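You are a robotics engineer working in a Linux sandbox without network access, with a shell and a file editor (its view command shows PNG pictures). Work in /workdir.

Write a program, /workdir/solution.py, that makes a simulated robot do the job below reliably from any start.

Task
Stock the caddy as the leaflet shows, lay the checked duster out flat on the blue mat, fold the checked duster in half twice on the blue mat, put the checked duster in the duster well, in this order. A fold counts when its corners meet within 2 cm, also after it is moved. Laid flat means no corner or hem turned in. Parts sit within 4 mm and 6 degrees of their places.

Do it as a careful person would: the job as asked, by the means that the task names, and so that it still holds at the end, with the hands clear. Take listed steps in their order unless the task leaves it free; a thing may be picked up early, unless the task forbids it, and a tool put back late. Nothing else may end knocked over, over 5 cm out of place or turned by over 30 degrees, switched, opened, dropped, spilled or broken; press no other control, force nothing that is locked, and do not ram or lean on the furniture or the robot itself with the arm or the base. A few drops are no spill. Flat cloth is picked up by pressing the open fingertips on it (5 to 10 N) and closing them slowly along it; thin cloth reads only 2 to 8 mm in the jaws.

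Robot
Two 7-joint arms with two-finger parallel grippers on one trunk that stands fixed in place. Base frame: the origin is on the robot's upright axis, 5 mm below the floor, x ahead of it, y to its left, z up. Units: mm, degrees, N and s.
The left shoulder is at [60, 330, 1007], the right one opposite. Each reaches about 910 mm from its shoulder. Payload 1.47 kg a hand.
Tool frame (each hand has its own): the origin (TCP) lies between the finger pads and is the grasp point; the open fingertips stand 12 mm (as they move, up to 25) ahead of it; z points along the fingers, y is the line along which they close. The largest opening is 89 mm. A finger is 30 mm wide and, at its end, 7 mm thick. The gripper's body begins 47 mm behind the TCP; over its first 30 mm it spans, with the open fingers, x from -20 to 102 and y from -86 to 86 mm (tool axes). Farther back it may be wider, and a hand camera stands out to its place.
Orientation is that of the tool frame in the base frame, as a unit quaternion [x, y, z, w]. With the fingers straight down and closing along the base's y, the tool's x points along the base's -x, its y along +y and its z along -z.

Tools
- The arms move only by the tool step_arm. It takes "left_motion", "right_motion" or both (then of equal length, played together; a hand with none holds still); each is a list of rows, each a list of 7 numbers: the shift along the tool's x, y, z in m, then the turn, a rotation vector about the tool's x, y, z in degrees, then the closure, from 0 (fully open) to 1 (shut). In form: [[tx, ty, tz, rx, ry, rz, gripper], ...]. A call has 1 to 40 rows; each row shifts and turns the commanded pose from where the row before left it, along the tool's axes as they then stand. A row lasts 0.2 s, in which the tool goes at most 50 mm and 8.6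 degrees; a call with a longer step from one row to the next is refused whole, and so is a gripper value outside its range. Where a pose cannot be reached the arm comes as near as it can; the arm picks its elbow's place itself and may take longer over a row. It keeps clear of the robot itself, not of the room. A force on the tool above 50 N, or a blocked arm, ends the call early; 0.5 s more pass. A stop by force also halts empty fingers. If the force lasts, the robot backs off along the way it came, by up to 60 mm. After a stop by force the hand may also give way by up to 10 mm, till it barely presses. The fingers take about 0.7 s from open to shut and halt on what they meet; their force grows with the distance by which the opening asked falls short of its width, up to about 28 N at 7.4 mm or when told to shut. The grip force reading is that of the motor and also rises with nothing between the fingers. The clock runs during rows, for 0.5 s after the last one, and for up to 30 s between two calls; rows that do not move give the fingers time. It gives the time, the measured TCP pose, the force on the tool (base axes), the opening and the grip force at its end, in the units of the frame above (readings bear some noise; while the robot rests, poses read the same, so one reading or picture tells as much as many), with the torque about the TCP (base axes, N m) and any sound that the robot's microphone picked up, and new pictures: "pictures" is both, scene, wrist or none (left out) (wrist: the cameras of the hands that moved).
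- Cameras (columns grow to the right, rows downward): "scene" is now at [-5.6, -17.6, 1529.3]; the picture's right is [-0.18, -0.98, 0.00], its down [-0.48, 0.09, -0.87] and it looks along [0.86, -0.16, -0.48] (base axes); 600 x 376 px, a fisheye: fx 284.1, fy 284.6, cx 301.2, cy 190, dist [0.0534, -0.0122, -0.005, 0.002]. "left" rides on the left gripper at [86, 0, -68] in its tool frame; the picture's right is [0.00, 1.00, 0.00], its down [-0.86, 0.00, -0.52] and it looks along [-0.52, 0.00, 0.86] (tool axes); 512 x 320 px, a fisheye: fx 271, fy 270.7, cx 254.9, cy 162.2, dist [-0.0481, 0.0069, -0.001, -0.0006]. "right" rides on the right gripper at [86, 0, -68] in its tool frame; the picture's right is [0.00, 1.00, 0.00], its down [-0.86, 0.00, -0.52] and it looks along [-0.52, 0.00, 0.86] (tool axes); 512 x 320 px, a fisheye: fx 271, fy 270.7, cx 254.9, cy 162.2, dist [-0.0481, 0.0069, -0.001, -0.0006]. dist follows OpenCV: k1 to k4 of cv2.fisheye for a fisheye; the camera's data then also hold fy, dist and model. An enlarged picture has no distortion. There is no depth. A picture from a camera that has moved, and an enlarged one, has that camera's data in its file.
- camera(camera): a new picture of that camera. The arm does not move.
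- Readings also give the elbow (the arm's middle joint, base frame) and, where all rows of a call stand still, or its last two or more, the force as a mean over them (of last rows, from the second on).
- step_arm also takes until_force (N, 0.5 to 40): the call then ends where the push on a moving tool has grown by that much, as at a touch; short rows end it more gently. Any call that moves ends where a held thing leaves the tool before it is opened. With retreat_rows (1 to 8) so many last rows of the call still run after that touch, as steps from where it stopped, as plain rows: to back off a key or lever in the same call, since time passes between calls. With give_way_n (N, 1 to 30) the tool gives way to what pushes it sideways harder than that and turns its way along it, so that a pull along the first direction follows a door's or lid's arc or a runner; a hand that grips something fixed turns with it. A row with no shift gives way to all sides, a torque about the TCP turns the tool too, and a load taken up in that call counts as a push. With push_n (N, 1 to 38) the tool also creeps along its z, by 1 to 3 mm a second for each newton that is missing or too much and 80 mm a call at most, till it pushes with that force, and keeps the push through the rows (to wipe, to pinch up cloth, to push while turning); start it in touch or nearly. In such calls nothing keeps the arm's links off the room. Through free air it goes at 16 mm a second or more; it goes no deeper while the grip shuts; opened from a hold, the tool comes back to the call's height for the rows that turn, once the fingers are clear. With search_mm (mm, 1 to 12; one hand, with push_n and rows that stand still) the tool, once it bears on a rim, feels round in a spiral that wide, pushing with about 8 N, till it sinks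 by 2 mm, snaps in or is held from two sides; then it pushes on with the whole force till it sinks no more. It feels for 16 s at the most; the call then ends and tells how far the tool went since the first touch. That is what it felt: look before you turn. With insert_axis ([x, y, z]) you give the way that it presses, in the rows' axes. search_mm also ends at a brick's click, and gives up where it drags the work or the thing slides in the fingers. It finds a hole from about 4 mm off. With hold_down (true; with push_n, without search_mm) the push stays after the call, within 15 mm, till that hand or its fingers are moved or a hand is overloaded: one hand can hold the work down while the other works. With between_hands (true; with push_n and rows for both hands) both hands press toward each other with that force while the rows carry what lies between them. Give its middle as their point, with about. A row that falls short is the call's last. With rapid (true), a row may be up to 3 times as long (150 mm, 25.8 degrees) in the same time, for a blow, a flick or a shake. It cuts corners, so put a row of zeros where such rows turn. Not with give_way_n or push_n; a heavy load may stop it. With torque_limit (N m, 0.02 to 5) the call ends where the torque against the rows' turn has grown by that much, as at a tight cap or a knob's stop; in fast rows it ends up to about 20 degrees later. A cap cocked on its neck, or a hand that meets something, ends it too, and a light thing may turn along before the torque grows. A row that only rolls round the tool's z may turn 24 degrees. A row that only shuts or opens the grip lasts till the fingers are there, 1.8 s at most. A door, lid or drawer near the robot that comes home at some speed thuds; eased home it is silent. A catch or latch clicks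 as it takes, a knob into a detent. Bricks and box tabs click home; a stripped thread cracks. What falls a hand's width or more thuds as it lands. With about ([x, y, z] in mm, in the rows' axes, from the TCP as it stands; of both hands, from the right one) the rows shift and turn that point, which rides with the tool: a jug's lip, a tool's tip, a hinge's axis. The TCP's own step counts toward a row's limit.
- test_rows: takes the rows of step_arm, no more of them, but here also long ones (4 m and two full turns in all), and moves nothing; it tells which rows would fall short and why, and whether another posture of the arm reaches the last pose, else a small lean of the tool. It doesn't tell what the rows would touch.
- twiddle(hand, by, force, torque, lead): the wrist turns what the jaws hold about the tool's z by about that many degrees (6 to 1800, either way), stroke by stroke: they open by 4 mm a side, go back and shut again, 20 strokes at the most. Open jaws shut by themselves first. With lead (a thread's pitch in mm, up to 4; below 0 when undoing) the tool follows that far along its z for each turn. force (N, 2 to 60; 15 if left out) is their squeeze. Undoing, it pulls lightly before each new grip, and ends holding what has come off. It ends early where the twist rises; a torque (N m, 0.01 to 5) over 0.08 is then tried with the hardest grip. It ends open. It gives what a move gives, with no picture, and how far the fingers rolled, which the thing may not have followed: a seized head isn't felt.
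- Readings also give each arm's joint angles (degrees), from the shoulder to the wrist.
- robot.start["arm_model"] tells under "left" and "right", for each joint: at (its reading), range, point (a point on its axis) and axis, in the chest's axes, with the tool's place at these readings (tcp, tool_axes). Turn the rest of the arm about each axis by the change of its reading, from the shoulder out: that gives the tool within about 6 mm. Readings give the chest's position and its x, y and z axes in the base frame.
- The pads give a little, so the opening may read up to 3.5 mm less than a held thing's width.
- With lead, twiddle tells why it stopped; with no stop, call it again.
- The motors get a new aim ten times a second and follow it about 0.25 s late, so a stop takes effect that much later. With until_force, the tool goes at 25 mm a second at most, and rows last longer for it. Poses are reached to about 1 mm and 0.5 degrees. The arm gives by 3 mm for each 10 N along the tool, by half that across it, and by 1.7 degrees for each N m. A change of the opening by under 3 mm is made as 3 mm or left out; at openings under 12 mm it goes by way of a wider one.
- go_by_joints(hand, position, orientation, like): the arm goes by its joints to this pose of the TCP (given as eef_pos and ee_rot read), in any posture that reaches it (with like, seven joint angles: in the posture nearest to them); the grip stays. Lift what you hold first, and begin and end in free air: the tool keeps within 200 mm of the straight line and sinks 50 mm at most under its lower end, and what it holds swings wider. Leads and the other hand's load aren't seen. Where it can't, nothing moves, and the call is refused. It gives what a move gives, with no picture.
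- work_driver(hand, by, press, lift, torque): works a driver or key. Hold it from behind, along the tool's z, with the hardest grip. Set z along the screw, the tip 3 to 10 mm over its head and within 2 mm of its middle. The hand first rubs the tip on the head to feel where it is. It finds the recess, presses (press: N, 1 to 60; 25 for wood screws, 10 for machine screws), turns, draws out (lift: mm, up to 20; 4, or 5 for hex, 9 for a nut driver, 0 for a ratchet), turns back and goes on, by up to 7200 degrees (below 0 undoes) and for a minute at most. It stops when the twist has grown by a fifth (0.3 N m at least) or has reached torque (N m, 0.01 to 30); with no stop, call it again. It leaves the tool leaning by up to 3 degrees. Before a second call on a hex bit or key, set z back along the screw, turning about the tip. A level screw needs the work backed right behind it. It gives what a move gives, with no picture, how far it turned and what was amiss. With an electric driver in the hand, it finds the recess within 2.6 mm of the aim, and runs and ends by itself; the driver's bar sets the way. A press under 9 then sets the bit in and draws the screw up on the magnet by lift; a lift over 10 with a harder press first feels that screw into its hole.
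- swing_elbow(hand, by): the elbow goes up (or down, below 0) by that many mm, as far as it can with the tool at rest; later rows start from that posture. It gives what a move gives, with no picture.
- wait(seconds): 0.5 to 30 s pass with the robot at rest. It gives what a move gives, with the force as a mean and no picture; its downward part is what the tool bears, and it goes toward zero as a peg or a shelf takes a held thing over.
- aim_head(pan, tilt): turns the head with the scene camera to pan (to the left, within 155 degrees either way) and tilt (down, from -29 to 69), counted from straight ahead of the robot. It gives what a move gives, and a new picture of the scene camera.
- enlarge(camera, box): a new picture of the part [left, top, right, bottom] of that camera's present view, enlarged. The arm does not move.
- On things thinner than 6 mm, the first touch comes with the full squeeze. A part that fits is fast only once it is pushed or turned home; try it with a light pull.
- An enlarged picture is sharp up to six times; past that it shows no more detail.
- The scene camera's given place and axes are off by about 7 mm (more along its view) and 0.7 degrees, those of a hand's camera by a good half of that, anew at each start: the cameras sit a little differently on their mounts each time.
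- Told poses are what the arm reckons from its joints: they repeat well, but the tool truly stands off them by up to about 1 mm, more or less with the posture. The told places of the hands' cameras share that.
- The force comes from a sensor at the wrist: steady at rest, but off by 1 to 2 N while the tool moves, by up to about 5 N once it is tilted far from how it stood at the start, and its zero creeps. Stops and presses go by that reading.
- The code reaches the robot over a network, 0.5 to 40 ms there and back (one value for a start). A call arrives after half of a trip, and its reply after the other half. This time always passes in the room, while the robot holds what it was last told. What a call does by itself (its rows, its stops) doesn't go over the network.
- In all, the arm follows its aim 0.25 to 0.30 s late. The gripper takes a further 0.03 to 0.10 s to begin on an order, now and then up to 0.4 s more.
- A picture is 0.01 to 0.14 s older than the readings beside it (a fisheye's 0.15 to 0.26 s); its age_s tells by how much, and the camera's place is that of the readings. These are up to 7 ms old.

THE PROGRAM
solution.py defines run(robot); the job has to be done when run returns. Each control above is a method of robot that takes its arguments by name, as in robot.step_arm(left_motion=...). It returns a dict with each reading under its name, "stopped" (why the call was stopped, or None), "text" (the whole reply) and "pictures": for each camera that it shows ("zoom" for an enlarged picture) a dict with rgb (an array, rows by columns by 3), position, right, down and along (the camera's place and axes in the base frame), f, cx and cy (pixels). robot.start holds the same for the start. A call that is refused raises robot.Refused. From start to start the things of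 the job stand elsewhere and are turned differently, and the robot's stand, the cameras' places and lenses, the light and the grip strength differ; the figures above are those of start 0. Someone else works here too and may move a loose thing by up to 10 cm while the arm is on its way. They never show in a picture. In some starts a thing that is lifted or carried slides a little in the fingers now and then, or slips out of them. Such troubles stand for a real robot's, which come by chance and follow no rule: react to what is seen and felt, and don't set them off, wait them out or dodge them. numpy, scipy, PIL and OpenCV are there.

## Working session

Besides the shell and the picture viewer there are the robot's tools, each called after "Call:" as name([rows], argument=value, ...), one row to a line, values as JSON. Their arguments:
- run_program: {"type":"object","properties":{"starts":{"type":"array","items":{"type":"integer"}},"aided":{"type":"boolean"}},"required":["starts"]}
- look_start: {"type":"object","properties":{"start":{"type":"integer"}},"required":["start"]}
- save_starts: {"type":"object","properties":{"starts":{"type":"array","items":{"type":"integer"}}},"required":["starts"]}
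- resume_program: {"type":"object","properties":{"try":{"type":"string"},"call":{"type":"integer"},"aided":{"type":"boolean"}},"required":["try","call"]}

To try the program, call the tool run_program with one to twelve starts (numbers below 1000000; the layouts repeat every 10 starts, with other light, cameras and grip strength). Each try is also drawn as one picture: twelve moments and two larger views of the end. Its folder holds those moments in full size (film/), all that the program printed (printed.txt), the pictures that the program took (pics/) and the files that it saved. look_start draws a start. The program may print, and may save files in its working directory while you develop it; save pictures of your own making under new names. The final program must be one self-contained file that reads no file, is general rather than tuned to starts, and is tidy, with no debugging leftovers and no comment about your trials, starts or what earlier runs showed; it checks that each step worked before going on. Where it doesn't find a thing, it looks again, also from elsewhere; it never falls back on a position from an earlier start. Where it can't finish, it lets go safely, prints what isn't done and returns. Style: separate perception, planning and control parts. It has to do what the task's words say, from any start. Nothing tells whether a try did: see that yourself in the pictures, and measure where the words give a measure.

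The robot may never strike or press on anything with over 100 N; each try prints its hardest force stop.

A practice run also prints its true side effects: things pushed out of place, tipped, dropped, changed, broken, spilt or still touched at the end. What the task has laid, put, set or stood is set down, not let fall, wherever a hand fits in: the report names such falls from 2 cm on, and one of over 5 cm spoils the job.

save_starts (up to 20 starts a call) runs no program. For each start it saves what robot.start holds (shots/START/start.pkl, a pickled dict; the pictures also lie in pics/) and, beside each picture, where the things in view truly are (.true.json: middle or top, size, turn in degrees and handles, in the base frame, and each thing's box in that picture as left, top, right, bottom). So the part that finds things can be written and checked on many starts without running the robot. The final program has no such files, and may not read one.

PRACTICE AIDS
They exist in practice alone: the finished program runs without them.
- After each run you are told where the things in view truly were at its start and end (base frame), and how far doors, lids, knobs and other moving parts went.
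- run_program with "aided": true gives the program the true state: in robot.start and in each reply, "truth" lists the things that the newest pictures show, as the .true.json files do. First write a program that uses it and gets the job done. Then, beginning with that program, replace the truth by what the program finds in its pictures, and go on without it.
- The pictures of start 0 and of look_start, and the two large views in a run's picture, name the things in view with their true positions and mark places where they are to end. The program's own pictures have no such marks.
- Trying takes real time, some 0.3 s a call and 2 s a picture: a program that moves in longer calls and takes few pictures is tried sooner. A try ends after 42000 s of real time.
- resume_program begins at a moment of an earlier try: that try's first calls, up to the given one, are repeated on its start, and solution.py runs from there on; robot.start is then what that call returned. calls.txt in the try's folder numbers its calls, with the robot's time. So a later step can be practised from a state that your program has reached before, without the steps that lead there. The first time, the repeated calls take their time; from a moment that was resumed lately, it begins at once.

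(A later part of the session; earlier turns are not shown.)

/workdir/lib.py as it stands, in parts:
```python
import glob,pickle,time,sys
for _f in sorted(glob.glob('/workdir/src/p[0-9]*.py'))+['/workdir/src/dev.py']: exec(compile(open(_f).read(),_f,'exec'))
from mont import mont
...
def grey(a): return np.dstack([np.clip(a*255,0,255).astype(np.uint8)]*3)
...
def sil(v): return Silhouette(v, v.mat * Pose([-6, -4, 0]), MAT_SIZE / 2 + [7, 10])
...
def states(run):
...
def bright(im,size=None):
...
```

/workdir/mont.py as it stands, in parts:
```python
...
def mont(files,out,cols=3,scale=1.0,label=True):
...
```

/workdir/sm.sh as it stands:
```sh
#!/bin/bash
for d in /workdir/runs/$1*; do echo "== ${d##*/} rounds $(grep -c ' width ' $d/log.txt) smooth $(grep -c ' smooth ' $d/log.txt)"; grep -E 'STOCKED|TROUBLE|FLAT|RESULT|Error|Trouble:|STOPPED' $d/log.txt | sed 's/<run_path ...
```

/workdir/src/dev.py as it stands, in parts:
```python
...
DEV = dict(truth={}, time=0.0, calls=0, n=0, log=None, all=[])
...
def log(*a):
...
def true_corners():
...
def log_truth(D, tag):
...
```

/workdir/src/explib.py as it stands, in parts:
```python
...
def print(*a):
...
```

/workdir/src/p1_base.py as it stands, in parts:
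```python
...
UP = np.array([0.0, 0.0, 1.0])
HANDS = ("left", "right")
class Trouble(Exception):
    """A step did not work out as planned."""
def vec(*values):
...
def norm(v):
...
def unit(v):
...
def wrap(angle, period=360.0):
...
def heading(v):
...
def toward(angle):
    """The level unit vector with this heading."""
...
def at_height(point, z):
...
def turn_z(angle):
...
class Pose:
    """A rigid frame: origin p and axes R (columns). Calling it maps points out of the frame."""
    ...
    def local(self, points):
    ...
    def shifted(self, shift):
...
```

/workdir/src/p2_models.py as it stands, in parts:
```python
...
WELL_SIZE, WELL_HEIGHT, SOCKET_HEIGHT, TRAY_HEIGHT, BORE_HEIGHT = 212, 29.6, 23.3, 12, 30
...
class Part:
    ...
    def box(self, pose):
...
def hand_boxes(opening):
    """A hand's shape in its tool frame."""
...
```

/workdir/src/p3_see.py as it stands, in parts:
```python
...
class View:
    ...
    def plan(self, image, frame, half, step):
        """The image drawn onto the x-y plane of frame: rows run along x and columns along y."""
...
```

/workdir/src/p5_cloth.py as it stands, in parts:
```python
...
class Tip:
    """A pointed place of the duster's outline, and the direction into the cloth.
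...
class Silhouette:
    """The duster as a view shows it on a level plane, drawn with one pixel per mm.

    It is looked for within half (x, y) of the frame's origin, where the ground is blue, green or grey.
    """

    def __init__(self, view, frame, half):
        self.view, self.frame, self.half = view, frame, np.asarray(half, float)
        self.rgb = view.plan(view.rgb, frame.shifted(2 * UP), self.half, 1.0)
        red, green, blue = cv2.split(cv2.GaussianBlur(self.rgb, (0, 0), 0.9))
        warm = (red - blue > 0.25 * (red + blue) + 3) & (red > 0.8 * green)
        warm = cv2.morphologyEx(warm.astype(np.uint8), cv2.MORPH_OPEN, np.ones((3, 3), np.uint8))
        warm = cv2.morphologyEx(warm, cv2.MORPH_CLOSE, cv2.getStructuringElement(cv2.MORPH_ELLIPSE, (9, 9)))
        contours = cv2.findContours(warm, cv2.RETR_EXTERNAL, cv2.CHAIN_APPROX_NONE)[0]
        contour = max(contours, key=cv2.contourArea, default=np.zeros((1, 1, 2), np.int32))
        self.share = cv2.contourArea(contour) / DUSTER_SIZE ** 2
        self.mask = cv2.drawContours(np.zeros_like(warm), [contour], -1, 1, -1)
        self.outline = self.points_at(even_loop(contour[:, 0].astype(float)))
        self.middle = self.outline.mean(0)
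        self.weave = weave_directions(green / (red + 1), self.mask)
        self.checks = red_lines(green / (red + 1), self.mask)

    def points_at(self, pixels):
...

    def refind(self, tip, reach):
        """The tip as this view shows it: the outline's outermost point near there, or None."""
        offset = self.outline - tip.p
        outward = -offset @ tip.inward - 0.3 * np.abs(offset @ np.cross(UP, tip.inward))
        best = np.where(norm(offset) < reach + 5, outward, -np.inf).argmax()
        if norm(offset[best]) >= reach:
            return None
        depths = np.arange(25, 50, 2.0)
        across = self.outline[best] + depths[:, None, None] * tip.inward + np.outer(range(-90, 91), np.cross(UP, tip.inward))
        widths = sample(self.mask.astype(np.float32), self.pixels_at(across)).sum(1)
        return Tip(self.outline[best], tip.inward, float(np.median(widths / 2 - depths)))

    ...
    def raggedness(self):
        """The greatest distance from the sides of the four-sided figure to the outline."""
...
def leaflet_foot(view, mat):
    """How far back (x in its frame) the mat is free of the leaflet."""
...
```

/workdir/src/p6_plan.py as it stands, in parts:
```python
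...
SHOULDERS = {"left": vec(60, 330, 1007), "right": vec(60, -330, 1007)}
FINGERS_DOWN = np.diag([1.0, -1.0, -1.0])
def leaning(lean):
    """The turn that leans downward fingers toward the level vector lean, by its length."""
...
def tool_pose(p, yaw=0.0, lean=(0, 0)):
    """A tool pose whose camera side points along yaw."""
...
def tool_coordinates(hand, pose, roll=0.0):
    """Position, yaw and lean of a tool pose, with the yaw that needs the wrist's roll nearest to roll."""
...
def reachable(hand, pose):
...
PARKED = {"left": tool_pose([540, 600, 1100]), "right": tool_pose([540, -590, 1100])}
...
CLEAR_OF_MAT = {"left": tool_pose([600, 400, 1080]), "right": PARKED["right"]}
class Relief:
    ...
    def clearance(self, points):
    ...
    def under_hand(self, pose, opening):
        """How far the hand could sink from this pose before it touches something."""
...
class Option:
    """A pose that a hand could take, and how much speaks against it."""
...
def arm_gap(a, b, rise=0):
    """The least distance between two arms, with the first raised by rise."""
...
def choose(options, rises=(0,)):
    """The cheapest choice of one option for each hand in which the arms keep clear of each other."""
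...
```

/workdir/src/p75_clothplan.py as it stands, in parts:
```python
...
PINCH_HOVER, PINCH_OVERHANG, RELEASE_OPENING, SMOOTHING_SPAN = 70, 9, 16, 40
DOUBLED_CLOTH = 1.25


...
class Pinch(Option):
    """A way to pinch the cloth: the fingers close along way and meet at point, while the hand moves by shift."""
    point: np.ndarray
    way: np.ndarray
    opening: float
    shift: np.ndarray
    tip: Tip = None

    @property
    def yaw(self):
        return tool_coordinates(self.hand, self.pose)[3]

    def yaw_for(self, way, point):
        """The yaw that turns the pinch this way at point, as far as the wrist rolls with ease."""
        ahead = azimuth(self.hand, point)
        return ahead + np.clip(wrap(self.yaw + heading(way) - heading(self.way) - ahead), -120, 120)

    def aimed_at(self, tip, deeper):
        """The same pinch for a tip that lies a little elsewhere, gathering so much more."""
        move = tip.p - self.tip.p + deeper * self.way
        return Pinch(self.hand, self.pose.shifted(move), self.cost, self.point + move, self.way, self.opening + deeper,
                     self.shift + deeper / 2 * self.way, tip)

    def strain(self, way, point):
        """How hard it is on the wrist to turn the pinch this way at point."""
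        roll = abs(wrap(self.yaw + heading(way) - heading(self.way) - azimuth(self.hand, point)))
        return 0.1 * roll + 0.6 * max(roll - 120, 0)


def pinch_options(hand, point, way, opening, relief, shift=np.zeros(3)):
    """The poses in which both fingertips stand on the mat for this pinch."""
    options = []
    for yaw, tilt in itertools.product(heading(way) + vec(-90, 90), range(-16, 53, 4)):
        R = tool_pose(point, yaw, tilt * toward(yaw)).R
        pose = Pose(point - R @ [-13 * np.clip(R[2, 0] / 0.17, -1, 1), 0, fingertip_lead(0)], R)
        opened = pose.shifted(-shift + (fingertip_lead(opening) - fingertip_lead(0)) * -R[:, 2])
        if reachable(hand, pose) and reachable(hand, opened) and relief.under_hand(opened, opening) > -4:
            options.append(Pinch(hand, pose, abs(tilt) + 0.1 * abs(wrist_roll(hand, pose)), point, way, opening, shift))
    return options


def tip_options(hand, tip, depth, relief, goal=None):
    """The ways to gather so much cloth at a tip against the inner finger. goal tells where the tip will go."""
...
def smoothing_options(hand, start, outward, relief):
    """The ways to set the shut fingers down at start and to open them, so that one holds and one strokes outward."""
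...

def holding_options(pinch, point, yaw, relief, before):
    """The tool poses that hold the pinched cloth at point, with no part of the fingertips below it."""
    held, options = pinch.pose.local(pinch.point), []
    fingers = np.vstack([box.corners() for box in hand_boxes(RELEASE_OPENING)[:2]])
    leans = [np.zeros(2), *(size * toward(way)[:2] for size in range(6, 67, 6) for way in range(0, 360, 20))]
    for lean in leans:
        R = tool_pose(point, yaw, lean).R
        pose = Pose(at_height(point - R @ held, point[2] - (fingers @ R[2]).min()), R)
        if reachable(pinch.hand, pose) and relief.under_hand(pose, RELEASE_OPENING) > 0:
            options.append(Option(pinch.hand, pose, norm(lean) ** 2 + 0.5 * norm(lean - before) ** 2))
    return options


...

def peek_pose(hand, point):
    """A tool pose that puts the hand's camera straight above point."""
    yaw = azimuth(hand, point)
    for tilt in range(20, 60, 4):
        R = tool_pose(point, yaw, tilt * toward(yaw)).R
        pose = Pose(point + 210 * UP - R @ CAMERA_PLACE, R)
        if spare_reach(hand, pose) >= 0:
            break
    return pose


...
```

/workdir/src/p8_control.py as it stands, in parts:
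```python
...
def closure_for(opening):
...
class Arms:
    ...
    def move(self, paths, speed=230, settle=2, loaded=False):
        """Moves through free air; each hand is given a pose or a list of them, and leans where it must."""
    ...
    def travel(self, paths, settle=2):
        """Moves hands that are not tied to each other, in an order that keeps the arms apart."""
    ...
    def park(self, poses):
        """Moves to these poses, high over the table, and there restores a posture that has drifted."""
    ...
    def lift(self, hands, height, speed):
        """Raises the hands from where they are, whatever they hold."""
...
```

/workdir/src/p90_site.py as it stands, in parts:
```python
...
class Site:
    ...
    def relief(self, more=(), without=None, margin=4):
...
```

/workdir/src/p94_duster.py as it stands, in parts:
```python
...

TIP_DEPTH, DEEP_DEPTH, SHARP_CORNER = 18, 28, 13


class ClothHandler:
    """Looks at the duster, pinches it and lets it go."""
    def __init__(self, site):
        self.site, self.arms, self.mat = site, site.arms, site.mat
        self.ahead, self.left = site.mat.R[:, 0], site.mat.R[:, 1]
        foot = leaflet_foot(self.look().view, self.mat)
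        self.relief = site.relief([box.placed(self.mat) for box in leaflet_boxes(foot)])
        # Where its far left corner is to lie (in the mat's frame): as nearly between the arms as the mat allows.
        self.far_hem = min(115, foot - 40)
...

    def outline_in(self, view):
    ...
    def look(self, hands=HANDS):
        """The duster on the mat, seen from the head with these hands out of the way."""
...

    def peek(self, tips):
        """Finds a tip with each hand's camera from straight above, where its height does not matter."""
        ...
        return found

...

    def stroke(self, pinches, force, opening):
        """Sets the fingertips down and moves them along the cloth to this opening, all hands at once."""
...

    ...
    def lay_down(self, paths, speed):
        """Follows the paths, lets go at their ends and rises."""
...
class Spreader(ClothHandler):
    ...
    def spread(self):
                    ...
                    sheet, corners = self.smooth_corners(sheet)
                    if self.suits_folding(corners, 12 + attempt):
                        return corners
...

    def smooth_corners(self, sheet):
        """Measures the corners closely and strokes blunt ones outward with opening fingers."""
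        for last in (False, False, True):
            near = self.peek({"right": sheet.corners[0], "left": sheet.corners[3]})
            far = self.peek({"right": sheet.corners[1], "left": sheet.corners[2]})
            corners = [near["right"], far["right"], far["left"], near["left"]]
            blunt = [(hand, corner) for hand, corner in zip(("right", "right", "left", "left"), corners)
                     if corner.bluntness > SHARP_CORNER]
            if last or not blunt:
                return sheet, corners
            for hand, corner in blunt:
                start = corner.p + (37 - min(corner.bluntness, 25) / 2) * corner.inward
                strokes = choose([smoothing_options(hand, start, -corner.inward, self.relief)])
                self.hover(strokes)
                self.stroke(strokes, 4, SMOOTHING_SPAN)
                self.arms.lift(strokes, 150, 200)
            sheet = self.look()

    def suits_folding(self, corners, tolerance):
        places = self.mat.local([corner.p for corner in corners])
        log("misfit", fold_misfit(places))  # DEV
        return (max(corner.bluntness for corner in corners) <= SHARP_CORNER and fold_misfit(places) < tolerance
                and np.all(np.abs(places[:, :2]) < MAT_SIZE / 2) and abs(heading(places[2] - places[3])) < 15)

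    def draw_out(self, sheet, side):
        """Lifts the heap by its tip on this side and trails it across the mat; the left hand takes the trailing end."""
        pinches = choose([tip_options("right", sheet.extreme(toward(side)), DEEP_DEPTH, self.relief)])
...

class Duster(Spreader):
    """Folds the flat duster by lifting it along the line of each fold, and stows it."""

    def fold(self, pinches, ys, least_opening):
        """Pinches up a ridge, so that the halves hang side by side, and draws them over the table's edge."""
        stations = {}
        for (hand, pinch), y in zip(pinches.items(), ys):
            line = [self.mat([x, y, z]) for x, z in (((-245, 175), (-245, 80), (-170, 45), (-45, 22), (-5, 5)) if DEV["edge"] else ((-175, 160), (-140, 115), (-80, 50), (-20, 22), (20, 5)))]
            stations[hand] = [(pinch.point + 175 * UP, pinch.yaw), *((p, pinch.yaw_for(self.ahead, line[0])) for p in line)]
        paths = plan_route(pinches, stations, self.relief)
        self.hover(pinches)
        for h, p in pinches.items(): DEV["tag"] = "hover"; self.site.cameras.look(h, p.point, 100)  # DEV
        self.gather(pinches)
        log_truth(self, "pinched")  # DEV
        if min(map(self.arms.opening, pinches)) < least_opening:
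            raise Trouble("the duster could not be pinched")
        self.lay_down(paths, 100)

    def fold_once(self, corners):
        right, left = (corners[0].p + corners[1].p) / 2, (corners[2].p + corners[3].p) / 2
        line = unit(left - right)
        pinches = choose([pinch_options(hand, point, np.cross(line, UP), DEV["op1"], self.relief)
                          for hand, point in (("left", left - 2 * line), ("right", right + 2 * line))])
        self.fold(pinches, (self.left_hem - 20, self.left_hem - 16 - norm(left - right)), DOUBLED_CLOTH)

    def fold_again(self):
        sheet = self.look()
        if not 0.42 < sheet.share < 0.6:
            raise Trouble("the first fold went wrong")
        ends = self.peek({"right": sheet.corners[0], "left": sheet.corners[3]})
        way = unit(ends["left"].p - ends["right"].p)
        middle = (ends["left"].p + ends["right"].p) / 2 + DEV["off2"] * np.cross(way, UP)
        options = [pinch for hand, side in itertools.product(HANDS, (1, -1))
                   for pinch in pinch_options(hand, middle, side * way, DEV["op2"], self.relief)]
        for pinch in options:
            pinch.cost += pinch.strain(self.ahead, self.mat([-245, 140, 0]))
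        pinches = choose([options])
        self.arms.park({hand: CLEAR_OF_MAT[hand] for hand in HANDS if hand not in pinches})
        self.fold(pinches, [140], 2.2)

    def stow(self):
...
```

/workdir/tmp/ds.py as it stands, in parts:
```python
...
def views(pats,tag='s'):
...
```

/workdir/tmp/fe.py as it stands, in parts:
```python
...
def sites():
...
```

View /workdir/tmp/a.png

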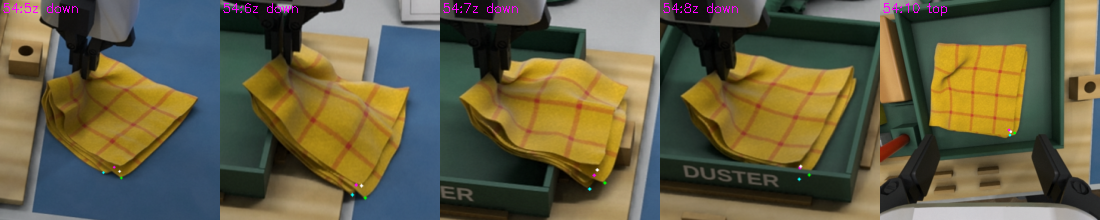

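```bash
cd /workdir
cat > tmp/fe3.py <<'E'
from fe import *
for s,caddy,mat,foot,rel in sites():
    far=min(115,foot-40); y=np.clip(-100-mat.p[1],-40,40); print(s,end=': ')
    for x,z in ((far+15,160),(far-60,50),(far-150,5),(far-200,5)):
        ok=[]
        for roll in range(0,71,5):
            O=[]
            for h,yy,yaw in (("left",y+112,90),("right",y-5,-90)):
                o=[]
                for side in range(-40,41,5):
                    R=leaning([roll,0])@tool_pose([0,0,0],yaw,[0,side]).R; P=Pose(mat([x,yy,z+6])-25*R[:,2],R)
                    if reachable(h,P) and rel.under_hand(P,16)>-3: o.append(Option(h,P,side**2)); o[-1].side=side
                O.append(o)
            try: c=choose(O); ok.append((roll,[q.side for q in c.values()]))
            except Trouble: pass
        print(ok[:1],ok[-1:],end=' | ')
    print()
E
cd tmp && python3 fe3.py | tr -d '[]'
```

```text
50: (40, -30, 0) (45, -25, -5) | (15, -30, 0) (30, -10, 10) | (0, -15, 5) (20, -10, 10) | (0, -10, 10) (20, -20, 0) | 
51: (35, -30, 0) (40, -20, 0) | (10, -30, 0) (30, -25, -5) | (0, -10, 10) (20, -20, 0) | (0, -10, 10) (15, -10, 10) | 
52: (30, -40, 0) (45, -25, -5) | (5, -40, 0) (30, -10, 10) | (0, -10, 10) (20, -10, 10) | (0, -10, 10) (20, -20, 0) | 
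53: (30, -25, 0) (40, -10, 10) | (5, -35, 0) (30, -15, 5) | (0, -10, 10) (20, -10, 10) | (0, -10, 10) (15, -10, 10) | 
54: (30, -20, 0) (45, -15, 5) | (5, -30, 0) (30, -10, 10) | (0, -10, 10) (20, -10, 10) | (0, -10, 10) (20, -15, 5) | 
55: (20, -25, 15) (40, -10, 10) | (0, -25, 15) (30, -10, 10) | (0, -10, 10) (20, -10, 10) | (0, -10, 10) (15, -10, 10) | 
56:   | (20, -40, 0) (35, -10, 40) | (0, -25, 0) (20, -10, 10) | (0, -10, 10) (20, 0, 30) | 
57: (25, -25, 15) (45, -10, 10) | (5, -25, 10) (30, -10, 10) | (0, -10, 10) (20, -10, 10) | (0, -10, 10) (15, -10, 10) | 
58: (40, -35, 0) (45, -35, -20) | (15, -30, 0) (30, -25, -5) | (0, -20, 0) (20, -10, 10) | (0, -10, 10) (15, -10, 10) | 
59: (25, -30, 10) (45, -10, 10) | (5, -25, 10) (30, -10, 10) | (0, -10, 10) (20, -10, 10) | (0, -10, 10) (15, -10, 10) | 
```

```bash
cd /workdir && grep -vE ' off |pair|down ' runs/040_start56/log.txt | awk '/STOCKED/{f=1} f' | sed 's/<run_path>.Trouble: //; s/| \[\[.*\]\]//' | cut -c1-150 | head -32; echo; grep -vE ' off |pair|down ' runs/040_start58/log.txt | grep -B4 -m1 TROUBLE | cut -c1-170;  grep -B5 -m1 'TROUBLE.*blocked' runs/040_start50/log.txt | cut -c1-170
```

```text
c128 t288 STOCKED [] {edge:1 op1:34 off2:65}
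c130 t290 LOOK 38 share 0.33 [159 177 116 245] rag 17  open 0.3 top 57
c130 t290 foot 190.00 115 215.00
c132 t292 LOOK 39 share 0.33 [160 177 116 244] rag 17  open 0.3 top 57
c138 t304 gather 40 [[right [-60.3  49. ] [74.  0.  0.] 37 3.10]] [[-1.3  0.3  7. ]]
c142 t314 LOOK 41 share 0.40 [207 244 100 276] rag 36  open 0.27 top 119
c148 t328 gather 42 [[left [-88.9  74.7] [-16.  23.  -6.] 37 0.00]] [[0.1 0.5 7.2]]
c156 t341 gather 43 [[left [-43.1  82.2] [-16.  23.  -6.] 41 2.50]] [[-0.6  0.   6.6]]
c158 t352 width 320.31 [0.  2.  0.2] [1.90 3.10]
c165 t368 LOOK 45 share 0.68 [242 218 196 299] rag 24  open 0.59 top 36
c171 t382 gather 46 [[left [-94.   -1.9] [-60.  20. -35.] 27 0.30]] [[-2.8 -2.2  6.9]]
c179 t394 gather 47 [[left [-83.6   4. ] [-60.  20. -35.] 31 1.90]] [[-1.4 -1.3  7.7]]
c184 t402 gather 48 [[right [  62.9 -136.6] [-150.   10.    6.] 37 1.90]] [[ 0.4 -2.1  6.7]]
c186 t411 width 240.37 [0.3 1.8 0. ] [1.90 2.50]
c186 t411 TROUBLE the hands cannot get there
c191 t422 LOOK 49 share 0.28 [113 241  76 249] rag 13  open 0.26 top 50
c197 t435 gather 50 [[right [-97.3 162.8] [55.  0.  0.] 37 1.90]] [[-1.2  0.8  7.5]]
c201 t445 LOOK 51 share 0.32 [182 129 133 311] rag 28  open 0.25 top 95
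c207 t458 gather 52 [[left [-84.2 120.7] [ 0. 20.  0.] 37 3.10]] [[-0.1  0.8  7. ]]
c209 t465 width 229.55 [0.  2.3 0.2] [3.10 1.60]
c209 t465 TROUBLE the hands cannot get there
c214 t476 LOOK 53 share 0.33 [213 106 157 263] rag 12  open 0.3 top 61
c220 t489 gather 54 [[right [-112.6  161.5] [90.  0.  0.] 37 3.70]] [[-1.6  0.   6.9]]
c224 t500 LOOK 55 share 0.34 [238 174 228 117] rag 20  open 0.28 top 103
c230 t513 gather 56 [[left [-169.9   69.6] [-17.  23.  -7.] 37 2.50]] [[0.4 0.7 6.9]]
c232 t519 width 193.06 [ 0.6  2.3 -0.1] [2.50 2.80]
c232 t519 TROUBLE the hands cannot get there
c237 t531 LOOK 57 share 0.34 [168 248 168 248] rag 88  open 0.29 top 51
c243 t543 gather 58 [[right [-58.6 -33.8] [-25.   0.   0.] 37 1.90]] [[-0.9 -0.9  7.5]]
c247 t552 LOOK 59 share 0.39 [292 167 292 167] rag 89  open 0.3 top 102
c253 t566 gather 60 [[left [-163.    97.2] [-20.  15.  -5.] 37 1.90]] [[0.3 0.7 7.2]]
c255 t571 width 214.74 [ 0.6  2.4 -0.3] [1.90 1.60]

c358 t732 LOOK 90 share 1.03 [284 289 293 296] rag 8 | [[-150,243,1],[-149,-35,12],[123,-47,13],[124,226,4]] open 0.97 top 14
c361 t735 peek 92 [[[-145.9  -37.1] 17.03] [[-149.1  245.1] 26.70]]
c364 t738 peek 94 [[[125.8 -40.5] 8.61] [[131.3 228. ] 12.36]]
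c369 t750 smooth 94 [[right [-139.8  -31.2] [-46.   0.   0.] 0 39.50]] [[1.3 1.4 4. ]]
c370 t752 TROUBLE <run_path>.Trouble: the hands cannot get there
c228 t471 smooth 63 [[right [-152.1  -70. ] [-45.   0.   0.] 0 40.00]] [[0.9 0.3 5. ]]
c234 t486 smooth 63 [[right [ 96.1 -76.5] [30. 17. 10.] 0 39.70]] [[0.6 0.4 4.2]]
c237 t491 LOOK 64 share 1.03 [285 291 290 290] rag 5 | [[-165,190,1],[-160,-99,12],[124,-94,8],[122,188,14]] open 0.97 top 13
c240 t495 peek 66 [[[-159.  -91.] 9.94] [[-161.7  190.6] 3.39]]
c241 t498    STOPPED: stopped in row 12 (left hand): the arm was blocked (hand on something outside); the commanded pose is now the measured one [[ 0.6  0.3 -0.4] [-1.6  
c241 t498 TROUBLE <run_path>.Trouble: a move was stopped in row 12 (left hand): the arm was blocked (hand on something outside); the commanded pose is now the measured on
```

```bash
cd /workdir && cat > tmp/fe4.py <<'E'
from fe import *
for s,caddy,mat,foot,rel in sites():
    if s not in (56,51): continue
    P={h:choose([tip_options(h,Tip(mat([-80,y,0]),toward(a)),28,rel)])[h] for h,y,a in (("left",120,-90),("right",-100,90))}
    for y,z in ((180,295),(180,200)):
        for w in (160,200,240):
            L=holding_options(P["left"],mat([-250,y,z]),-45,rel,np.zeros(2)); R=holding_options(P["right"],mat([-250,y-w,z]),45,rel,np.zeros(2))
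            f=lambda o,h: tool_coordinates(h,min(o,key=lambda a:a.cost).pose)[4:].round() if o else None
            print(s,z,w,len(L),f(L,'left'),len(R),f(R,'right'),max((round(arm_gap(a,b)) for a in L for b in R),default=None))
S=states('040_start50')
for q in S:
    if q['call'] in (238,241): print(q['call'],[ (np.round(q[h+'_eef_pos']),np.round(q[h+'_joint angles'])) for h in HANDS])
E
cd tmp && python3 fe4.py
```

```text
51 295 160 138 [0. 0.] 195 [0. 0.] 146
51 295 200 138 [0. 0.] 197 [0. 0.] 186
51 295 240 138 [0. 0.] 197 [0. 0.] 226
51 200 160 142 [0. 0.] 185 [0. 0.] 146
51 200 200 142 [0. 0.] 186 [0. 0.] 186
51 200 240 142 [0. 0.] 186 [0. 0.] 226
56 295 160 104 [0. 0.] 191 [0. 0.] 144
56 295 200 104 [0. 0.] 191 [0. 0.] 184
56 295 240 104 [0. 0.] 191 [0. 0.] 224
56 200 160 115 [0. 0.] 183 [0. 0.] 143
56 200 200 115 [0. 0.] 182 [0. 0.] 182
56 200 240 115 [0. 0.] 183 [0. 0.] 222
238 [(array([513., -32., 861.]), array([ 18.,  19.,  21., 120., -15.,  23.,  11.])), (array([ 502., -356.,  861.]), array([-20.,  -5.,  17., 150.,   5.,  15.,  -3.]))]
241 [(array([721., -57., 860.]), array([ 58.,  80., -44.,  85.,  16., -58.,  33.])), (array([ 676., -352.,  860.]), array([-18.,  24.,  16., 111., -14.,  26.,  10.]))]
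```

```bash
cd /workdir && cat > tmp/c1.py <<'E'
from ds import *
ims=[]
for s in range(50,60):
    V=[v for v in views([f'040_start{s}'])]; v=V[len(V)//2]; S=sil(v)
    def w(rgb): r,g,b=cv2.split(cv2.GaussianBlur(rgb,(0,0),1.5)); return (r-b)/(r+b+1)
    W=w(S.rgb)[cv2.erode(S.mask,np.ones((7,7),np.uint8))>0]
    P=v.plan(v.rgb,v.caddy*Pose([-40,-30,0]),vec(190,190),1.0); Q=w(P)
    print(s,np.percentile(W,[2,20,50]).round(2),np.percentile(Q,[90,99,99.8]).round(2))
    if s in (50,53,57): ims+= [bright(P)[::-1,::-1].copy(),grey(Q)[::-1,::-1].copy()]
mont([cv2.resize(i,(170,170)) for i in ims],'/workdir/tmp/a.png',6)
E
cd tmp && python3 c1.py; sed -n '/^class View/,/^def white_point/p' ../src/p3_see.py | grep -v '^$' | head -70
```

```text
50 [0.31 0.38 0.41] [0.01 0.25 0.38]
51 [0.33 0.39 0.42] [0.19 0.36 0.42]
52 [0.32 0.43 0.52] [0.16 0.23 0.35]
53 [0.4  0.53 0.65] [0.18 0.3  0.47]
54 [0.5  0.58 0.63] [0.21 0.33 0.54]
55 [0.32 0.4  0.46] [0.15 0.32 0.5 ]
56 [0.35 0.48 0.56] [0.19 0.31 0.5 ]
57 [0.39 0.47 0.51] [0.2  0.29 0.47]
58 [0.38 0.47 0.53] [0.19 0.28 0.42]
59 [0.38 0.44 0.49] [0.2  0.27 0.44]
class View:
    """An enlarged (pinhole) picture with its camera's pose, corrected for the mounting error."""
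    def __init__(self, picture, mount=np.zeros(6), white=np.ones(3), screens=()):
        self.raw = picture["rgb"].astype(np.float32)
        self.told = told_pose(picture)
        self.f, self.centre = picture["f"], vec(picture["cx"], picture["cy"])
        self.screens = list(screens)
        self.correct(mount)
        self.balance(white)
    def correct(self, mount):
        self.pose = self.told.nudged(mount)
    def balance(self, white):
        self.rgb = self.raw / np.asarray(white, np.float32)
        hsv = cv2.cvtColor(cv2.GaussianBlur(self.rgb, (0, 0), 0.8), cv2.COLOR_RGB2HSV)
        self.hue, self.saturation, self.value = cv2.split(hsv)
        self.likenesses = {}
    def project(self, points):
        local = self.pose.local(points)
        return self.centre + self.f * local[..., :2] / np.maximum(local[..., 2:], 1.0)
    def rays(self, pixels):
        flat = (np.asarray(pixels, float) - self.centre) / self.f
        return unit(np.concatenate([flat, np.ones_like(flat[..., :1])], -1) @ self.pose.R.T)
    def on_level(self, pixels, z):
        """Where the rays through these pixels meet the level z."""
        rays = self.rays(pixels)
        return self.pose.p + rays * ((z - self.pose.p[2]) / np.minimum(rays[..., 2:], -1e-3))
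    def within(self, pixels, margin=3):
        limit = vec(*self.raw.shape[1::-1]) - 1 - margin
        return np.all((pixels > margin) & (pixels < limit), -1)
    def scale_at(self, points):
        """Pixels per mm."""
        return self.f / np.maximum(self.pose.local(points)[..., 2], 1.0)
    def sees(self, points, boxes=()):
        """Which points lie in the picture, hidden neither by the boxes nor by the hands."""
        offset = points - self.pose.p
        rays, reach = unit(offset), norm(offset)
        seen = self.within(self.project(points))
        for box in [*boxes, *self.screens]:
            seen &= box.hit(self.pose.p, rays) > reach - 0.5
        return seen
    def plan(self, image, frame, half, step):
        """The image drawn onto the x-y plane of frame: rows run along x and columns along y."""
        shape = (2 * np.asarray(half) / step).astype(int) + 1
        basis = np.column_stack([frame.R[:, 1] * step, frame.R[:, 0] * step,
                                 frame([-half[0], -half[1], 0]) - self.pose.p])
        lens = np.array([[self.f, 0, self.centre[0]], [0, self.f, self.centre[1]], [0, 0, 1]])
        return cv2.warpPerspective(np.asarray(image, np.float32), lens @ self.pose.R.T @ basis,
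                                   (int(shape[1]), int(shape[0])), flags=cv2.INTER_LINEAR | cv2.WARP_INVERSE_MAP)
    def likeness(self, colour):
        """How well each pixel matches a named colour, from 0 to 1."""
        if colour not in self.likenesses:
            hue, spread, low, high = COLOURS[colour]
            fit = np.minimum.reduce([(spread - np.abs(wrap(self.hue - hue))) / 6, (self.saturation - low) / 0.06,
                                     (high - self.saturation) / 0.06, (self.value - 8) / 6])
            self.likenesses[colour] = np.clip(0.5 + fit, 0, 1).astype(np.float32)
        return self.likenesses[colour]
def sample(image, pixels):
    """Interpolated values of an image at pixel positions of any shape."""
    pixels = np.asarray(pixels, np.float32)
    flat = pixels.reshape(-1, 2)
    padded = np.zeros((len(flat) // 1024 + 1, 1024, 2), np.float32)
    padded.reshape(-1, 2)[:len(flat)] = flat
    values = cv2.remap(image, padded, None, cv2.INTER_LINEAR, borderMode=cv2.BORDER_REPLICATE)
    return values.reshape(-1, *image.shape[2:])[:len(flat)].reshape(pixels.shape[:-1] + image.shape[2:])
def white_point(view):
```

View /workdir/tmp/a.png

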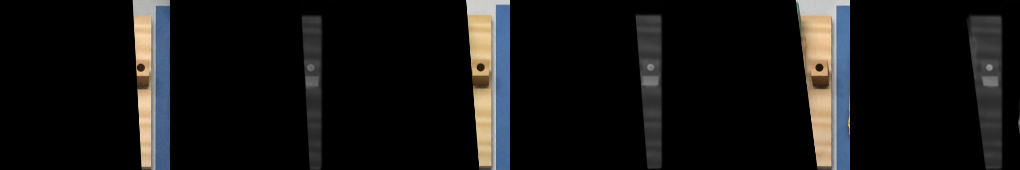

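```bash
cd /workdir && cp -r src src_040 && python3 - <<'E'
import re
def sub(f,a,b):
    s=open(f).read(); assert s.count(a)==1,(f,a,s.count(a)); open(f,'w').write(s.replace(a,b))
f='src/p75_clothplan.py'
s=open(f).read(); a=s.index('def holding_options'); b=s.index('def peek_pose')
s=s[:a]+'''def holding_options(pinch, relief, before, point, yaw, slant=(0, 0)):
    """The tool poses that hold the pinched cloth at point, with no part of the fingertips below it.

    slant holds the leans, along and across the pads, that suit the cloth best; before is the hand's last pose.
    """
    held, options = pinch.pose.local(pinch.point), []
    fingers = np.vstack([box.corners() for box in hand_boxes(RELEASE_OPENING) if box.kind == "finger"])
    for change in itertools.product(range(-54, 67, 6), range(-60, 61, 6)):
        tilt, roll = np.add(slant, change)
        R = turn_z(yaw) @ leaning([0, roll]) @ leaning([tilt, 0]) @ FINGERS_DOWN
        pose = Pose(at_height(point - R @ held, point[2] - (fingers @ R[2]).min()), R)
        if reachable(pinch.hand, pose) and relief.under_hand(pose, RELEASE_OPENING) > 0:
            swing = np.degrees(norm(R[:, 2] - before.R[:, 2]))
            options.append(Option(pinch.hand, pose, norm(change) ** 2 + 0.5 * swing ** 2))
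    return options


def plan_route(pinches, stations, relief):
    """Tool paths that take the pinched cloth through stations: for each hand a list of (point, yaw[, slant])."""
    paths = {hand: [pinch.pose] for hand, pinch in pinches.items()}
    for step in zip(*(stations[hand] for hand in pinches)):
        chosen = choose([holding_options(pinch, relief, paths[hand][-1], *station)
                         for (hand, pinch), station in zip(pinches.items(), step)])
        for hand, option in chosen.items():
            paths[hand].append(option.pose)
    return {hand: path[1:] for hand, path in paths.items()}


def plan_fold(ends, opening, goal, slope, rolls, relief):
    """Pinches and paths for a fold: the hands lift a ridge by its ends, so that the halves hang side by side.

    They turn it anticlockwise as needed and trail it down the slope, along the x of goal, where the ridge comes to lie.
    """
    middle, way = (ends["left"] + ends["right"]) / 2, unit(np.cross(ends["left"] - ends["right"], UP))
    spin = 45 + wrap(goal.yaw - heading(way) - 45, 180)
    options = [pinch_options(hand, point, way, opening, relief) for hand, point in ends.items()]
    for pinch in itertools.chain(*options):
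        pinch.cost += pinch.strain(turn_z(spin) @ way, goal.p + turn_z(spin) @ (pinch.point - middle))
    pinches, top = choose(options), middle + RIDGE_LIFT * UP
    line = [goal([x, 0, z]) for x, z in slope]
    steps = [(top + share * (line[0] - top), share) for share in np.arange(5) / 5] + [(point, 1) for point in line]
    stations = {}
    for hand, pinch in pinches.items():
        roll = -rolls[hand] * toward(pinch.yaw + spin + 90) @ goal.R[:, 0]
        stations[hand] = [(point + turn_z(share * spin) @ (pinch.point - middle), pinch.yaw + share * spin,
                           (pinch.tilt, share * roll)) for point, share in steps]
    return pinches, plan_route(pinches, stations, relief)


def plan_stowing(edge, way, caddy, relief):
    """Pinch and path for the left hand to take a fold, at edge and closing along way, and trail it into the well."""
    opening = FOLD_DEPTH + PINCH_OVERHANG
    options = pinch_options("left", edge + FOLD_DEPTH * way, way, opening, relief, opening / 2 * way)
    for pinch in options:
        pinch.cost += pinch.strain(-caddy.R[:, 1], caddy.p)
    pinch = choose([options])["left"]
    # The inner finger stands on four layers, and the outer one has to reach down to the mat.
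    pinch.pose = Pose(pinch.point, leaning(6 * way)) * pinch.pose.shifted(-pinch.point)
    yaw, start = pinch.yaw_for(-caddy.R[:, 1], caddy.p), pinch.point + 22 * UP
    line = [caddy([0, y, z]) for y, z in ((-185, 50), (-110, 60), (-40, 48), (40, 25), (68, 5))]
    stations = [(start + share * (line[0] - start), pinch.yaw + share * (yaw - pinch.yaw)) for share in np.arange(4) / 4]
    stations = [(*station, (pinch.tilt, 0)) for station in stations + [(point, yaw) for point in line]]
    return {"left": pinch}, plan_route({"left": pinch}, {"left": stations}, relief)


'''+s[b:]
s=s.replace('''DOUBLED_CLOTH = 1.25
''','''DOUBLED_CLOTH, FOUR_LAYERS = 1.25, 2.75
RIDGE_LIFT, FOLD_DEPTH = 175, 28
''').replace('''    def yaw_for(self''','''    @property
    def tilt(self):
        return float(np.degrees(np.arcsin(self.pose.R[2, 0])))

    def yaw_for(self''')
open(f,'w').write(s)

f='src/p5_cloth.py'
sub(f,'''    It is looked for within half (x, y) of the frame's origin, where the ground is blue, green or grey.
''','''    It is looked for within half (x, y) of the frame's origin, where nothing else has so much warmth of colour.
''')
sub(f,'def __init__(self, view, frame, half):','def __init__(self, view, frame, half, least_warmth=0.25):')
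sub(f,'warm = (red - blue > 0.25 * (red + blue) + 3) & (red > 0.8 * green)','''warmth = (red - blue - 3) / (red + blue + 1)
        warm = (warmth > least_warmth) & (red > 0.8 * green)''')
sub(f,'''        self.outline = self.points_at(even''','''        self.warmth = float(np.median(warmth[self.mask > 0]))
        self.outline = self.points_at(even''')
sub(f,'''    def refind(self''','''    def inner_points(self):
        """Points well within the outline, the innermost first."""
        depths = cv2.distanceTransform(self.mask, cv2.DIST_L2, 3)[::12, ::12]
        return self.points_at(12.0 * np.argwhere(depths > 12)[np.argsort(-depths[depths > 12]), ::-1])

    def refind(self''')

f='src/p94_duster.py'
s=open(f).read()
a=s.index('    def peek(self'); b=s.index('    def stroke(self')
s=s[:a]+'''    def approach(self, paths):
        """Moves these hands, while a hand that has nothing to do goes out of their way."""
        idle = {hand: CLEAR_OF_MAT[hand] for hand in HANDS if self.arms.closure[hand] < 1
                and norm(self.arms.pose(hand).p - CLEAR_OF_MAT[hand].p) > 10}
        self.arms.travel({**idle, **paths}, settle=3)

    def peek(self, tip):
        """Finds a tip with the nearer hand's camera from straight above, where its height does not matter."""
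        hand = min(HANDS, key=lambda side: abs(norm(tip.p - SHOULDERS[side]) - 650))
        self.arms.closure[hand] = 0.0
        self.approach({hand: peek_pose(hand, tip.p)})
        DEV["tag"] = "peek"  # DEV
        return self.refind(hand, tip)

    def hover(self, pinches):
        for hand, pinch in pinches.items():
            self.arms.closure[hand] = closure_for(pinch.opening)
        self.approach({hand: pinch.pose.shifted(160 * UP) for hand, pinch in pinches.items()})
        self.arms.move({hand: pinch.pose.shifted(PINCH_HOVER * UP) for hand, pinch in pinches.items()}, settle=3)

'''+s[b:]
a=s.index('    def smooth_corners'); b=s.index('    def suits_folding')
s=s[:a]+'''    def smooth_corners(self, sheet):
        """Measures the corners closely and smooths blunt ones; gives the sheet and, if all of them show, the corners."""
        for tolerance in (8, 10, np.inf):
            try:
                corners = [self.peek(corner) for corner in sheet.corners]
            except Trouble:
                return sheet, None
            log("peek", DEV["n"], [(self.mat.local(t.p)[:2].round(), round(t.bluntness)) for t in corners])  # DEV
            blunt = [corner for corner in corners if corner.bluntness > tolerance]
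            if not blunt:
                return sheet, corners
            for corner in blunt:
                self.smooth(corner)
            sheet = self.look()

    def smooth(self, corner):
        """Strokes a corner outward with opening fingers, if a hand can get there."""
        start = corner.p + (37 - min(corner.bluntness, 25) / 2) * corner.inward
        options = [option for hand in HANDS for option in smoothing_options(hand, start, -corner.inward, self.relief)]
        if options:
            strokes = choose([options])
            self.hover(strokes)
            self.stroke(strokes, 4, SMOOTHING_SPAN)
            self.arms.lift(strokes, 150, 200)

'''+s[b:]
s=s.replace('if self.suits_folding(corners, 12 + attempt):','if corners and self.suits_folding(corners, 12 + attempt):')
a=s.index('class Duster(')
s=s[:a]+'''class Duster(Spreader):
    """Folds the flat duster by lifting it along the line of each fold, and stows it."""

    def carry(self, pinches, paths, least_opening):
        self.hover(pinches)
        self.stroke(pinches, 7 if len(pinches) == 2 else 5, 0)
        record(self, "pinched", pinches)  # DEV
        if min(map(self.arms.opening, pinches)) < least_opening:
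            raise Trouble("the fingers did not catch all layers of the duster")
        self.lay_down(paths, 90)

    def fold_once(self, corners):
        """Leaves a strip that runs away from the robot, with its open side to the left."""
        right, left = (corners[0].p + corners[1].p) / 2, (corners[2].p + corners[3].p) / 2
        line = unit(left - right)
        shift = DEV["shift1"] * self.ahead
        ends = {"left": left - 4 * line + shift, "right": right + 4 * line + shift}
        goal = self.mat * Pose([-30, np.clip(-100 - self.mat.p[1], -40, 25), 0], turn_z(-90))
        self.carry(*plan_fold(ends, DEV["op1"], goal, ONTO_MAT, {"left": 0, "right": 0}, self.relief), DOUBLED_CLOTH)
        strip = self.look()
        record(self, "F1", strip)  # DEV
        if not (0.46 < strip.share < 0.6 and strip.raggedness() < 18):
            raise Trouble("the first fold went wrong")
        return strip

    def fold_again(self, strip):
        corners = [corner.p for corner in strip.corners]
        line = unit(np.cross(UP, corners[1] + corners[2] - corners[0] - corners[3]))
        shift = -DEV["shift2"] * self.ahead * (1 if DEV["mode"] == "edge" else 1)
        ends = {"left": (corners[2] + corners[3]) / 2 - 16 * line + shift, "right": (corners[0] + corners[1]) / 2 + 7 * line + shift}
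        if DEV["mode"] == "edge":
            goal, slope, roll = self.mat * Pose([-15, self.mat.local(strip.middle)[1] + 20, 0]), OVER_EDGE, 0
        else:
            goal, slope, roll = self.mat * Pose([-30, np.clip(40 - self.mat.p[1], 100, 200), 0], turn_z(90)), ONTO_MAT, 48
        self.carry(*plan_fold(ends, DEV["op2"], goal, slope, {"left": roll, "right": 0}, self.relief), FOUR_LAYERS)
        square = self.look()
        record(self, "F2", square)  # DEV
        if not (0.22 < square.share < 0.32 and square.raggedness() < 18):
            raise Trouble("the second fold went wrong")
        return square

    def view_from_above(self, point):
        self.arms.closure["left"] = 0.0
        self.approach({"left": peek_pose("left", point)})
        DEV["tag"] = "top"  # DEV
        return self.site.cameras.look("left", point, 140)

    def stow(self, square):
        square = self.outline_in(self.view_from_above(square.middle))
        first, second = (corner.p for corner in (square.corners[1:3] if DEV["mode"] == "edge" else square.corners[2:]))
        self.carry(*plan_stowing((first + second) / 2, unit(np.cross(UP, second - first)), self.site.caddy, self.relief), FOUR_LAYERS)
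        square = Silhouette(self.view_from_above(self.site.caddy.p), self.site.caddy, (WELL_SIZE / 2,) * 2)
        record(self, "WELL", square)  # DEV

    def fetch(self):
        """Brings the duster back to the mat, if it lies in the well or on the way there."""
        if self.look().share > 0.12:
            return
        self.arms.park(PARKED)
        frame = self.site.caddy * Pose([-30, -100, 5])
        sheet = Silhouette(self.site.cameras.look("scene", frame.p, 300), frame, (190, 210), 0.72 * self.warmth)
        for point in sheet.inner_points():
            point = point - self.relief.clearance(point[None]) * UP
            options = [pinch for way in range(0, 180, 45) for pinch in pinch_options("left", point, toward(way), 40, self.relief)]
            if options:
                break
        else:
            raise Trouble("the duster was not found")
        pinches = choose([options])
        line = [point + 360 * UP, *(self.mat([-60, y, z]) for y, z in ((180, 370), (150, 200), (40, 20)))]
        self.carry(pinches, plan_route(pinches, {"left": [(p, pinches["left"].yaw) for p in line]}, self.relief), 0.5)
'''
s=s.replace('''SHARP_CORNER = 18, 28, 13
''','''SHARP_CORNER = 18, 28, 13
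ONTO_MAT = ((-200, 165), (-160, 118), (-95, 50), (-40, 22), (0, 4))
OVER_EDGE = ((-230, 175), (-230, 80), (-160, 45), (-40, 22), (0, 4))
''').replace('''        foot = leaflet_foot(self.look().view, self.mat)
''','''        sheet = self.look()
        self.warmth, foot = sheet.warmth, leaflet_foot(sheet.view, self.mat)
''')
open(f,'w').write(s)
open('src/dev.py','a').write('''def record(D, tag, what):
    if not DEV["truth"]: return
    rec = dict(tag=tag, call=DEV["calls"], V={k: DEV.get(k) for k in ("mode", "op1", "op2", "shift1", "shift2")})
    if tag == "pinched":
        log_truth(D, tag); rec.update(points={h: D.mat.local(p.point) for h, p in what.items()}, tilt={h: p.tilt for h, p in what.items()}, op={h: D.arms.opening(h) for h in what})
    elif tag == "FLAT": rec.update(seen=D.mat.local([c.p for c in what]), blunt=[c.bluntness for c in what])
    else: rec.update(seen=D.mat.local([c.p for c in what.corners]), share=what.share, rag=what.raggedness())
    K = D.mat.local(true_corners()); t = DEV["truth"]["checked duster"]; rec.update(K=K, n=DEV["n"], open=t["lies_open"], top=t["top_z"] - D.mat.p[2])
    d = norm(K[:, None] - K)
    if tag in ("F1", "F2", "WELL"): log("RESULT", tag, np.sort(d, 1)[:, 1].max().round() if tag == "F1" else d.max().round())
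    with open("rec.pkl", "ab") as f: pickle.dump(rec, f)
    if tag == "F1" and DEV.get("more"):
        for c in what.corners[2:]:
            with contextlib.suppress(Trouble): D.peek(c)
''')
E
cat > tmp/fe5.py <<'E'
from fe import *
def d(paths,idx): return [[tool_coordinates(h,p[i])[3:].round().astype(int).tolist() for i in idx] for h,p in paths.items()]
def t(name,fn,idx):
    try: P,R=fn(); print('  ',name,[(round(p.yaw),round(p.tilt)) for p in P.values()],str(d(R,idx)).replace(' ',''))
    except Trouble: print('  ',name,'X')
for s,caddy,mat,foot,rel in sites():
    if s not in map(int,sys.argv[1:]): continue
    far=min(115,foot-40); left=float(np.clip(100-mat.p[1],100,215)); y=np.clip(-100-mat.p[1],-40,25); print(s)
    P={h:choose([tip_options(h,Tip(mat([-80,yy,0]),toward(a)),18,rel)])[h] for h,yy,a in (("left",120,-90),("right",-100,90))}
    t('lay',lambda:(P,plan_route(P,{h:[(mat([far-13-dx,left-13-o,z]),yw) for dx,z in ((40,22),(0,4))] for h,o,yw in (("left",0,-45),("right",240,45))},rel)),[1])
    t('F1',lambda:plan_fold({"left":mat([far-142,left-4,0]),"right":mat([far-142,left-281,0])},34,mat*Pose([-30,y,0],turn_z(-90)),ONTO_MAT,{"left":0,"right":0},rel),[5,9])
    e={"left":mat([-30,y+130-16,0]),"right":mat([-30,y-14+7,0])}
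    t('F2e',lambda:plan_fold(e,36,mat*Pose([-15,y+78,0]),OVER_EDGE,{"left":0,"right":0},rel),[6,9])
    t('Se',lambda:plan_stowing(mat([0,y+78,0]),-mat.R[:,0],caddy,rel),[0,8])
    y2=np.clip(40-mat.p[1],100,200)
    t('F2t',lambda:plan_fold(e,36,mat*Pose([-30,y2,0],turn_z(90)),ONTO_MAT,{"left":48,"right":0},rel),[2,5,9])
    t('St',lambda:plan_stowing(mat([-30,y2+14,0]),-mat.R[:,1],caddy,rel),[0,8])
E
cd tmp && time python3 fe5.py 50 54 56 59
```

```text
50
   lay [(0, 16), (0, 0)] [[[-50,33,-10]],[[45,8,0]]]
   F1 [(-89, 8), (-89, 0)] [[[1,8,0],[2,8,-18]],[[-3,24,17],[0,24,6]]]
   F2e [(-89, 44), (-89, 0)] [[[-86,-4,-44],[-89,1,-44]],[[-89,0,0],[-89,0,0]]]
   Se X
   F2t [(-89, 44), (-89, 0)] [[[-45,15,-45],[11,29,-38],[5,15,-29]],[[-53,0,0],[1,6,0],[0,6,18]]]
   St [(2, 12)] [[[2,12,0],[2,12,0]]]
54
   lay [(0, 0), (0, 0)] [[[-47,21,-5]],[[46,13,-4]]]
   F1 [(-90, 0), (-90, 0)] [[[0,0,0],[0,0,-12]],[[-5,30,16],[0,12,6]]]
   F2e [(90, -16), (-90, -16)] [[[90,0,-16],[90,0,-16]],[[-90,0,16],[-90,0,16]]]
   Se [(-89, 20)] [[[-89,0,-20],[1,20,0]]]
   F2t [(-90, 44), (-90, 0)] [[[-46,14,-45],[9,28,-33],[3,9,-42]],[[-54,0,0],[0,0,6],[-1,6,18]]]
   St [(0, 0)] [[[0,0,0],[0,0,0]]]
56
   lay [(0, 24), (0, 0)] [[[-50,37,-23]],[[45,8,0]]]
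   F1 [(-88, 16), (-88, 0)] [[[2,16,1],[5,23,-16]],[[-1,18,18],[1,12,6]]]
   F2e [(-88, 44), (-88, 0)] [[[-86,-4,-38],[-88,1,-44]],[[-88,0,6],[-88,0,0]]]
   Se X
   F2t [(-88, 44), (-88, 0)] [[[-44,15,-45],[15,41,-29],[5,21,-17]],[[-52,0,0],[2,0,0],[2,-1,18]]]
   St [(3, 16)] [[[3,16,1],[3,16,1]]]
59
   lay [(0, 0), (0, 0)] [[[-46,17,0]],[[46,17,0]]]
   F1 [(-86, 0), (-86, 0)] [[[4,0,0],[4,1,-12]],[[-4,35,23],[2,17,13]]]
   F2e [(-86, 44), (-86, 0)] [[[-84,-2,-44],[-86,3,-44]],[[-86,0,0],[-86,0,0]]]
   Se [(-85, 12)] [[[-85,1,-12],[5,12,1]]]
   F2t [(-86, 44), (-86, 0)] [[[-42,17,-44],[13,35,-24],[5,6,-48]],[[-50,0,0],[4,6,0],[3,4,24]]]
   St [(4, 0)] [[[4,0,0],[5,0,0]]]
real	0m17.543s
user	0m17.543s
sys	0m0.055s
```

```bash
cd /workdir && python3 - <<'E'
def sub(f,a,b):
    s=open(f).read(); assert s.count(a)==1,(f,a,s.count(a)); open(f,'w').write(s.replace(a,b))
sub('src/p75_clothplan.py','pinch.cost += pinch.strain(turn_z(spin)','pinch.cost += pinch.tilt ** 2 / 20 + pinch.strain(turn_z(spin)')
sub('src/p75_clothplan.py','''def pinch_options(hand, point, way, opening, relief, shift=np.zeros(3)):''','''def pinch_options(hand, point, way, opening, relief, shift=np.zeros(3), least_tilt=-16):''')
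sub('src/p75_clothplan.py','range(-16, 53, 4)','range(least_tilt, 53, 4)')
sub('src/p75_clothplan.py','pinch_options(hand, point, way, opening, relief) for hand, point','pinch_options(hand, point, way, opening, relief, least_tilt=-24) for hand, point')
sub('src/p94_duster.py','Pose([-15, self.mat.local(strip.middle)[1] + 20, 0])','Pose([-5, self.mat.local(strip.middle)[1] + 60, 0], turn_z(15))')
sub('tmp/fe5.py','mat*Pose([-15,y+78,0])','mat*Pose([-5,y+118,0],turn_z(15))')
sub('tmp/fe5.py','mat([0,y+78,0]),-mat.R[:,0]','mat([9,y+122,0]),-mat.R@toward(15)')
E
cd tmp && time python3 fe5.py 50 51 56 58 59 | grep -vE 'lay|F1|St '
```

```text
50
   F2e [(-89, 28), (-89, -24)] [[[-74,8,-27],[-74,8,-27]],[[-74,-7,23],[-74,-7,23]]]
   Se [(-72, 32)] [[[-72,10,-30],[3,26,1]]]
   F2t [(-89, 28), (-89, -24)] [[[-48,3,-33],[10,25,-39],[4,11,-35]],[[-50,-6,26],[1,0,6],[1,0,24]]]
51
   F2e [(85, -20), (-95, -8)] [[[97,-31,5],[100,2,-14]],[[-78,8,22],[-80,-2,14]]]
   Se [(-79, 20)] [[[-79,4,-20],[-4,20,-2]]]
   F2t X
56
   F2e [(-88, 36), (-88, -16)] [[[-73,9,-29],[-73,10,-34]],[[-73,-6,21],[-73,-5,15]]]
   Se [(-71, 36)] [[[-71,12,-34],[2,29,7]]]
   F2t [(-88, 36), (-88, -16)] [[[-46,9,-39],[11,27,-38],[6,19,-23]],[[-51,-5,16],[2,-4,0],[2,-5,18]]]
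58
   F2e [(-90, 28), (-90, -24)] [[[-75,7,-27],[-75,7,-27]],[[-75,-6,23],[-75,-6,23]]]
   Se [(-74, 28)] [[[-74,8,-27],[1,28,1]]]
   F2t [(-90, 28), (-90, -24)] [[[-50,2,-33],[8,24,-40],[3,16,-23]],[[-53,-9,23],[0,-6,6],[1,-12,18]]]
59
   F2e [(94, -8), (-86, -20)] [[[106,-27,8],[109,3,-8]],[[-71,-12,36],[-70,-1,21]]]
   Se [(-71, 4)] [[[-71,1,-4],[5,4,0]]]
   F2t X
real	0m20.683s
user	0m20.730s
sys	0m0.057s
```

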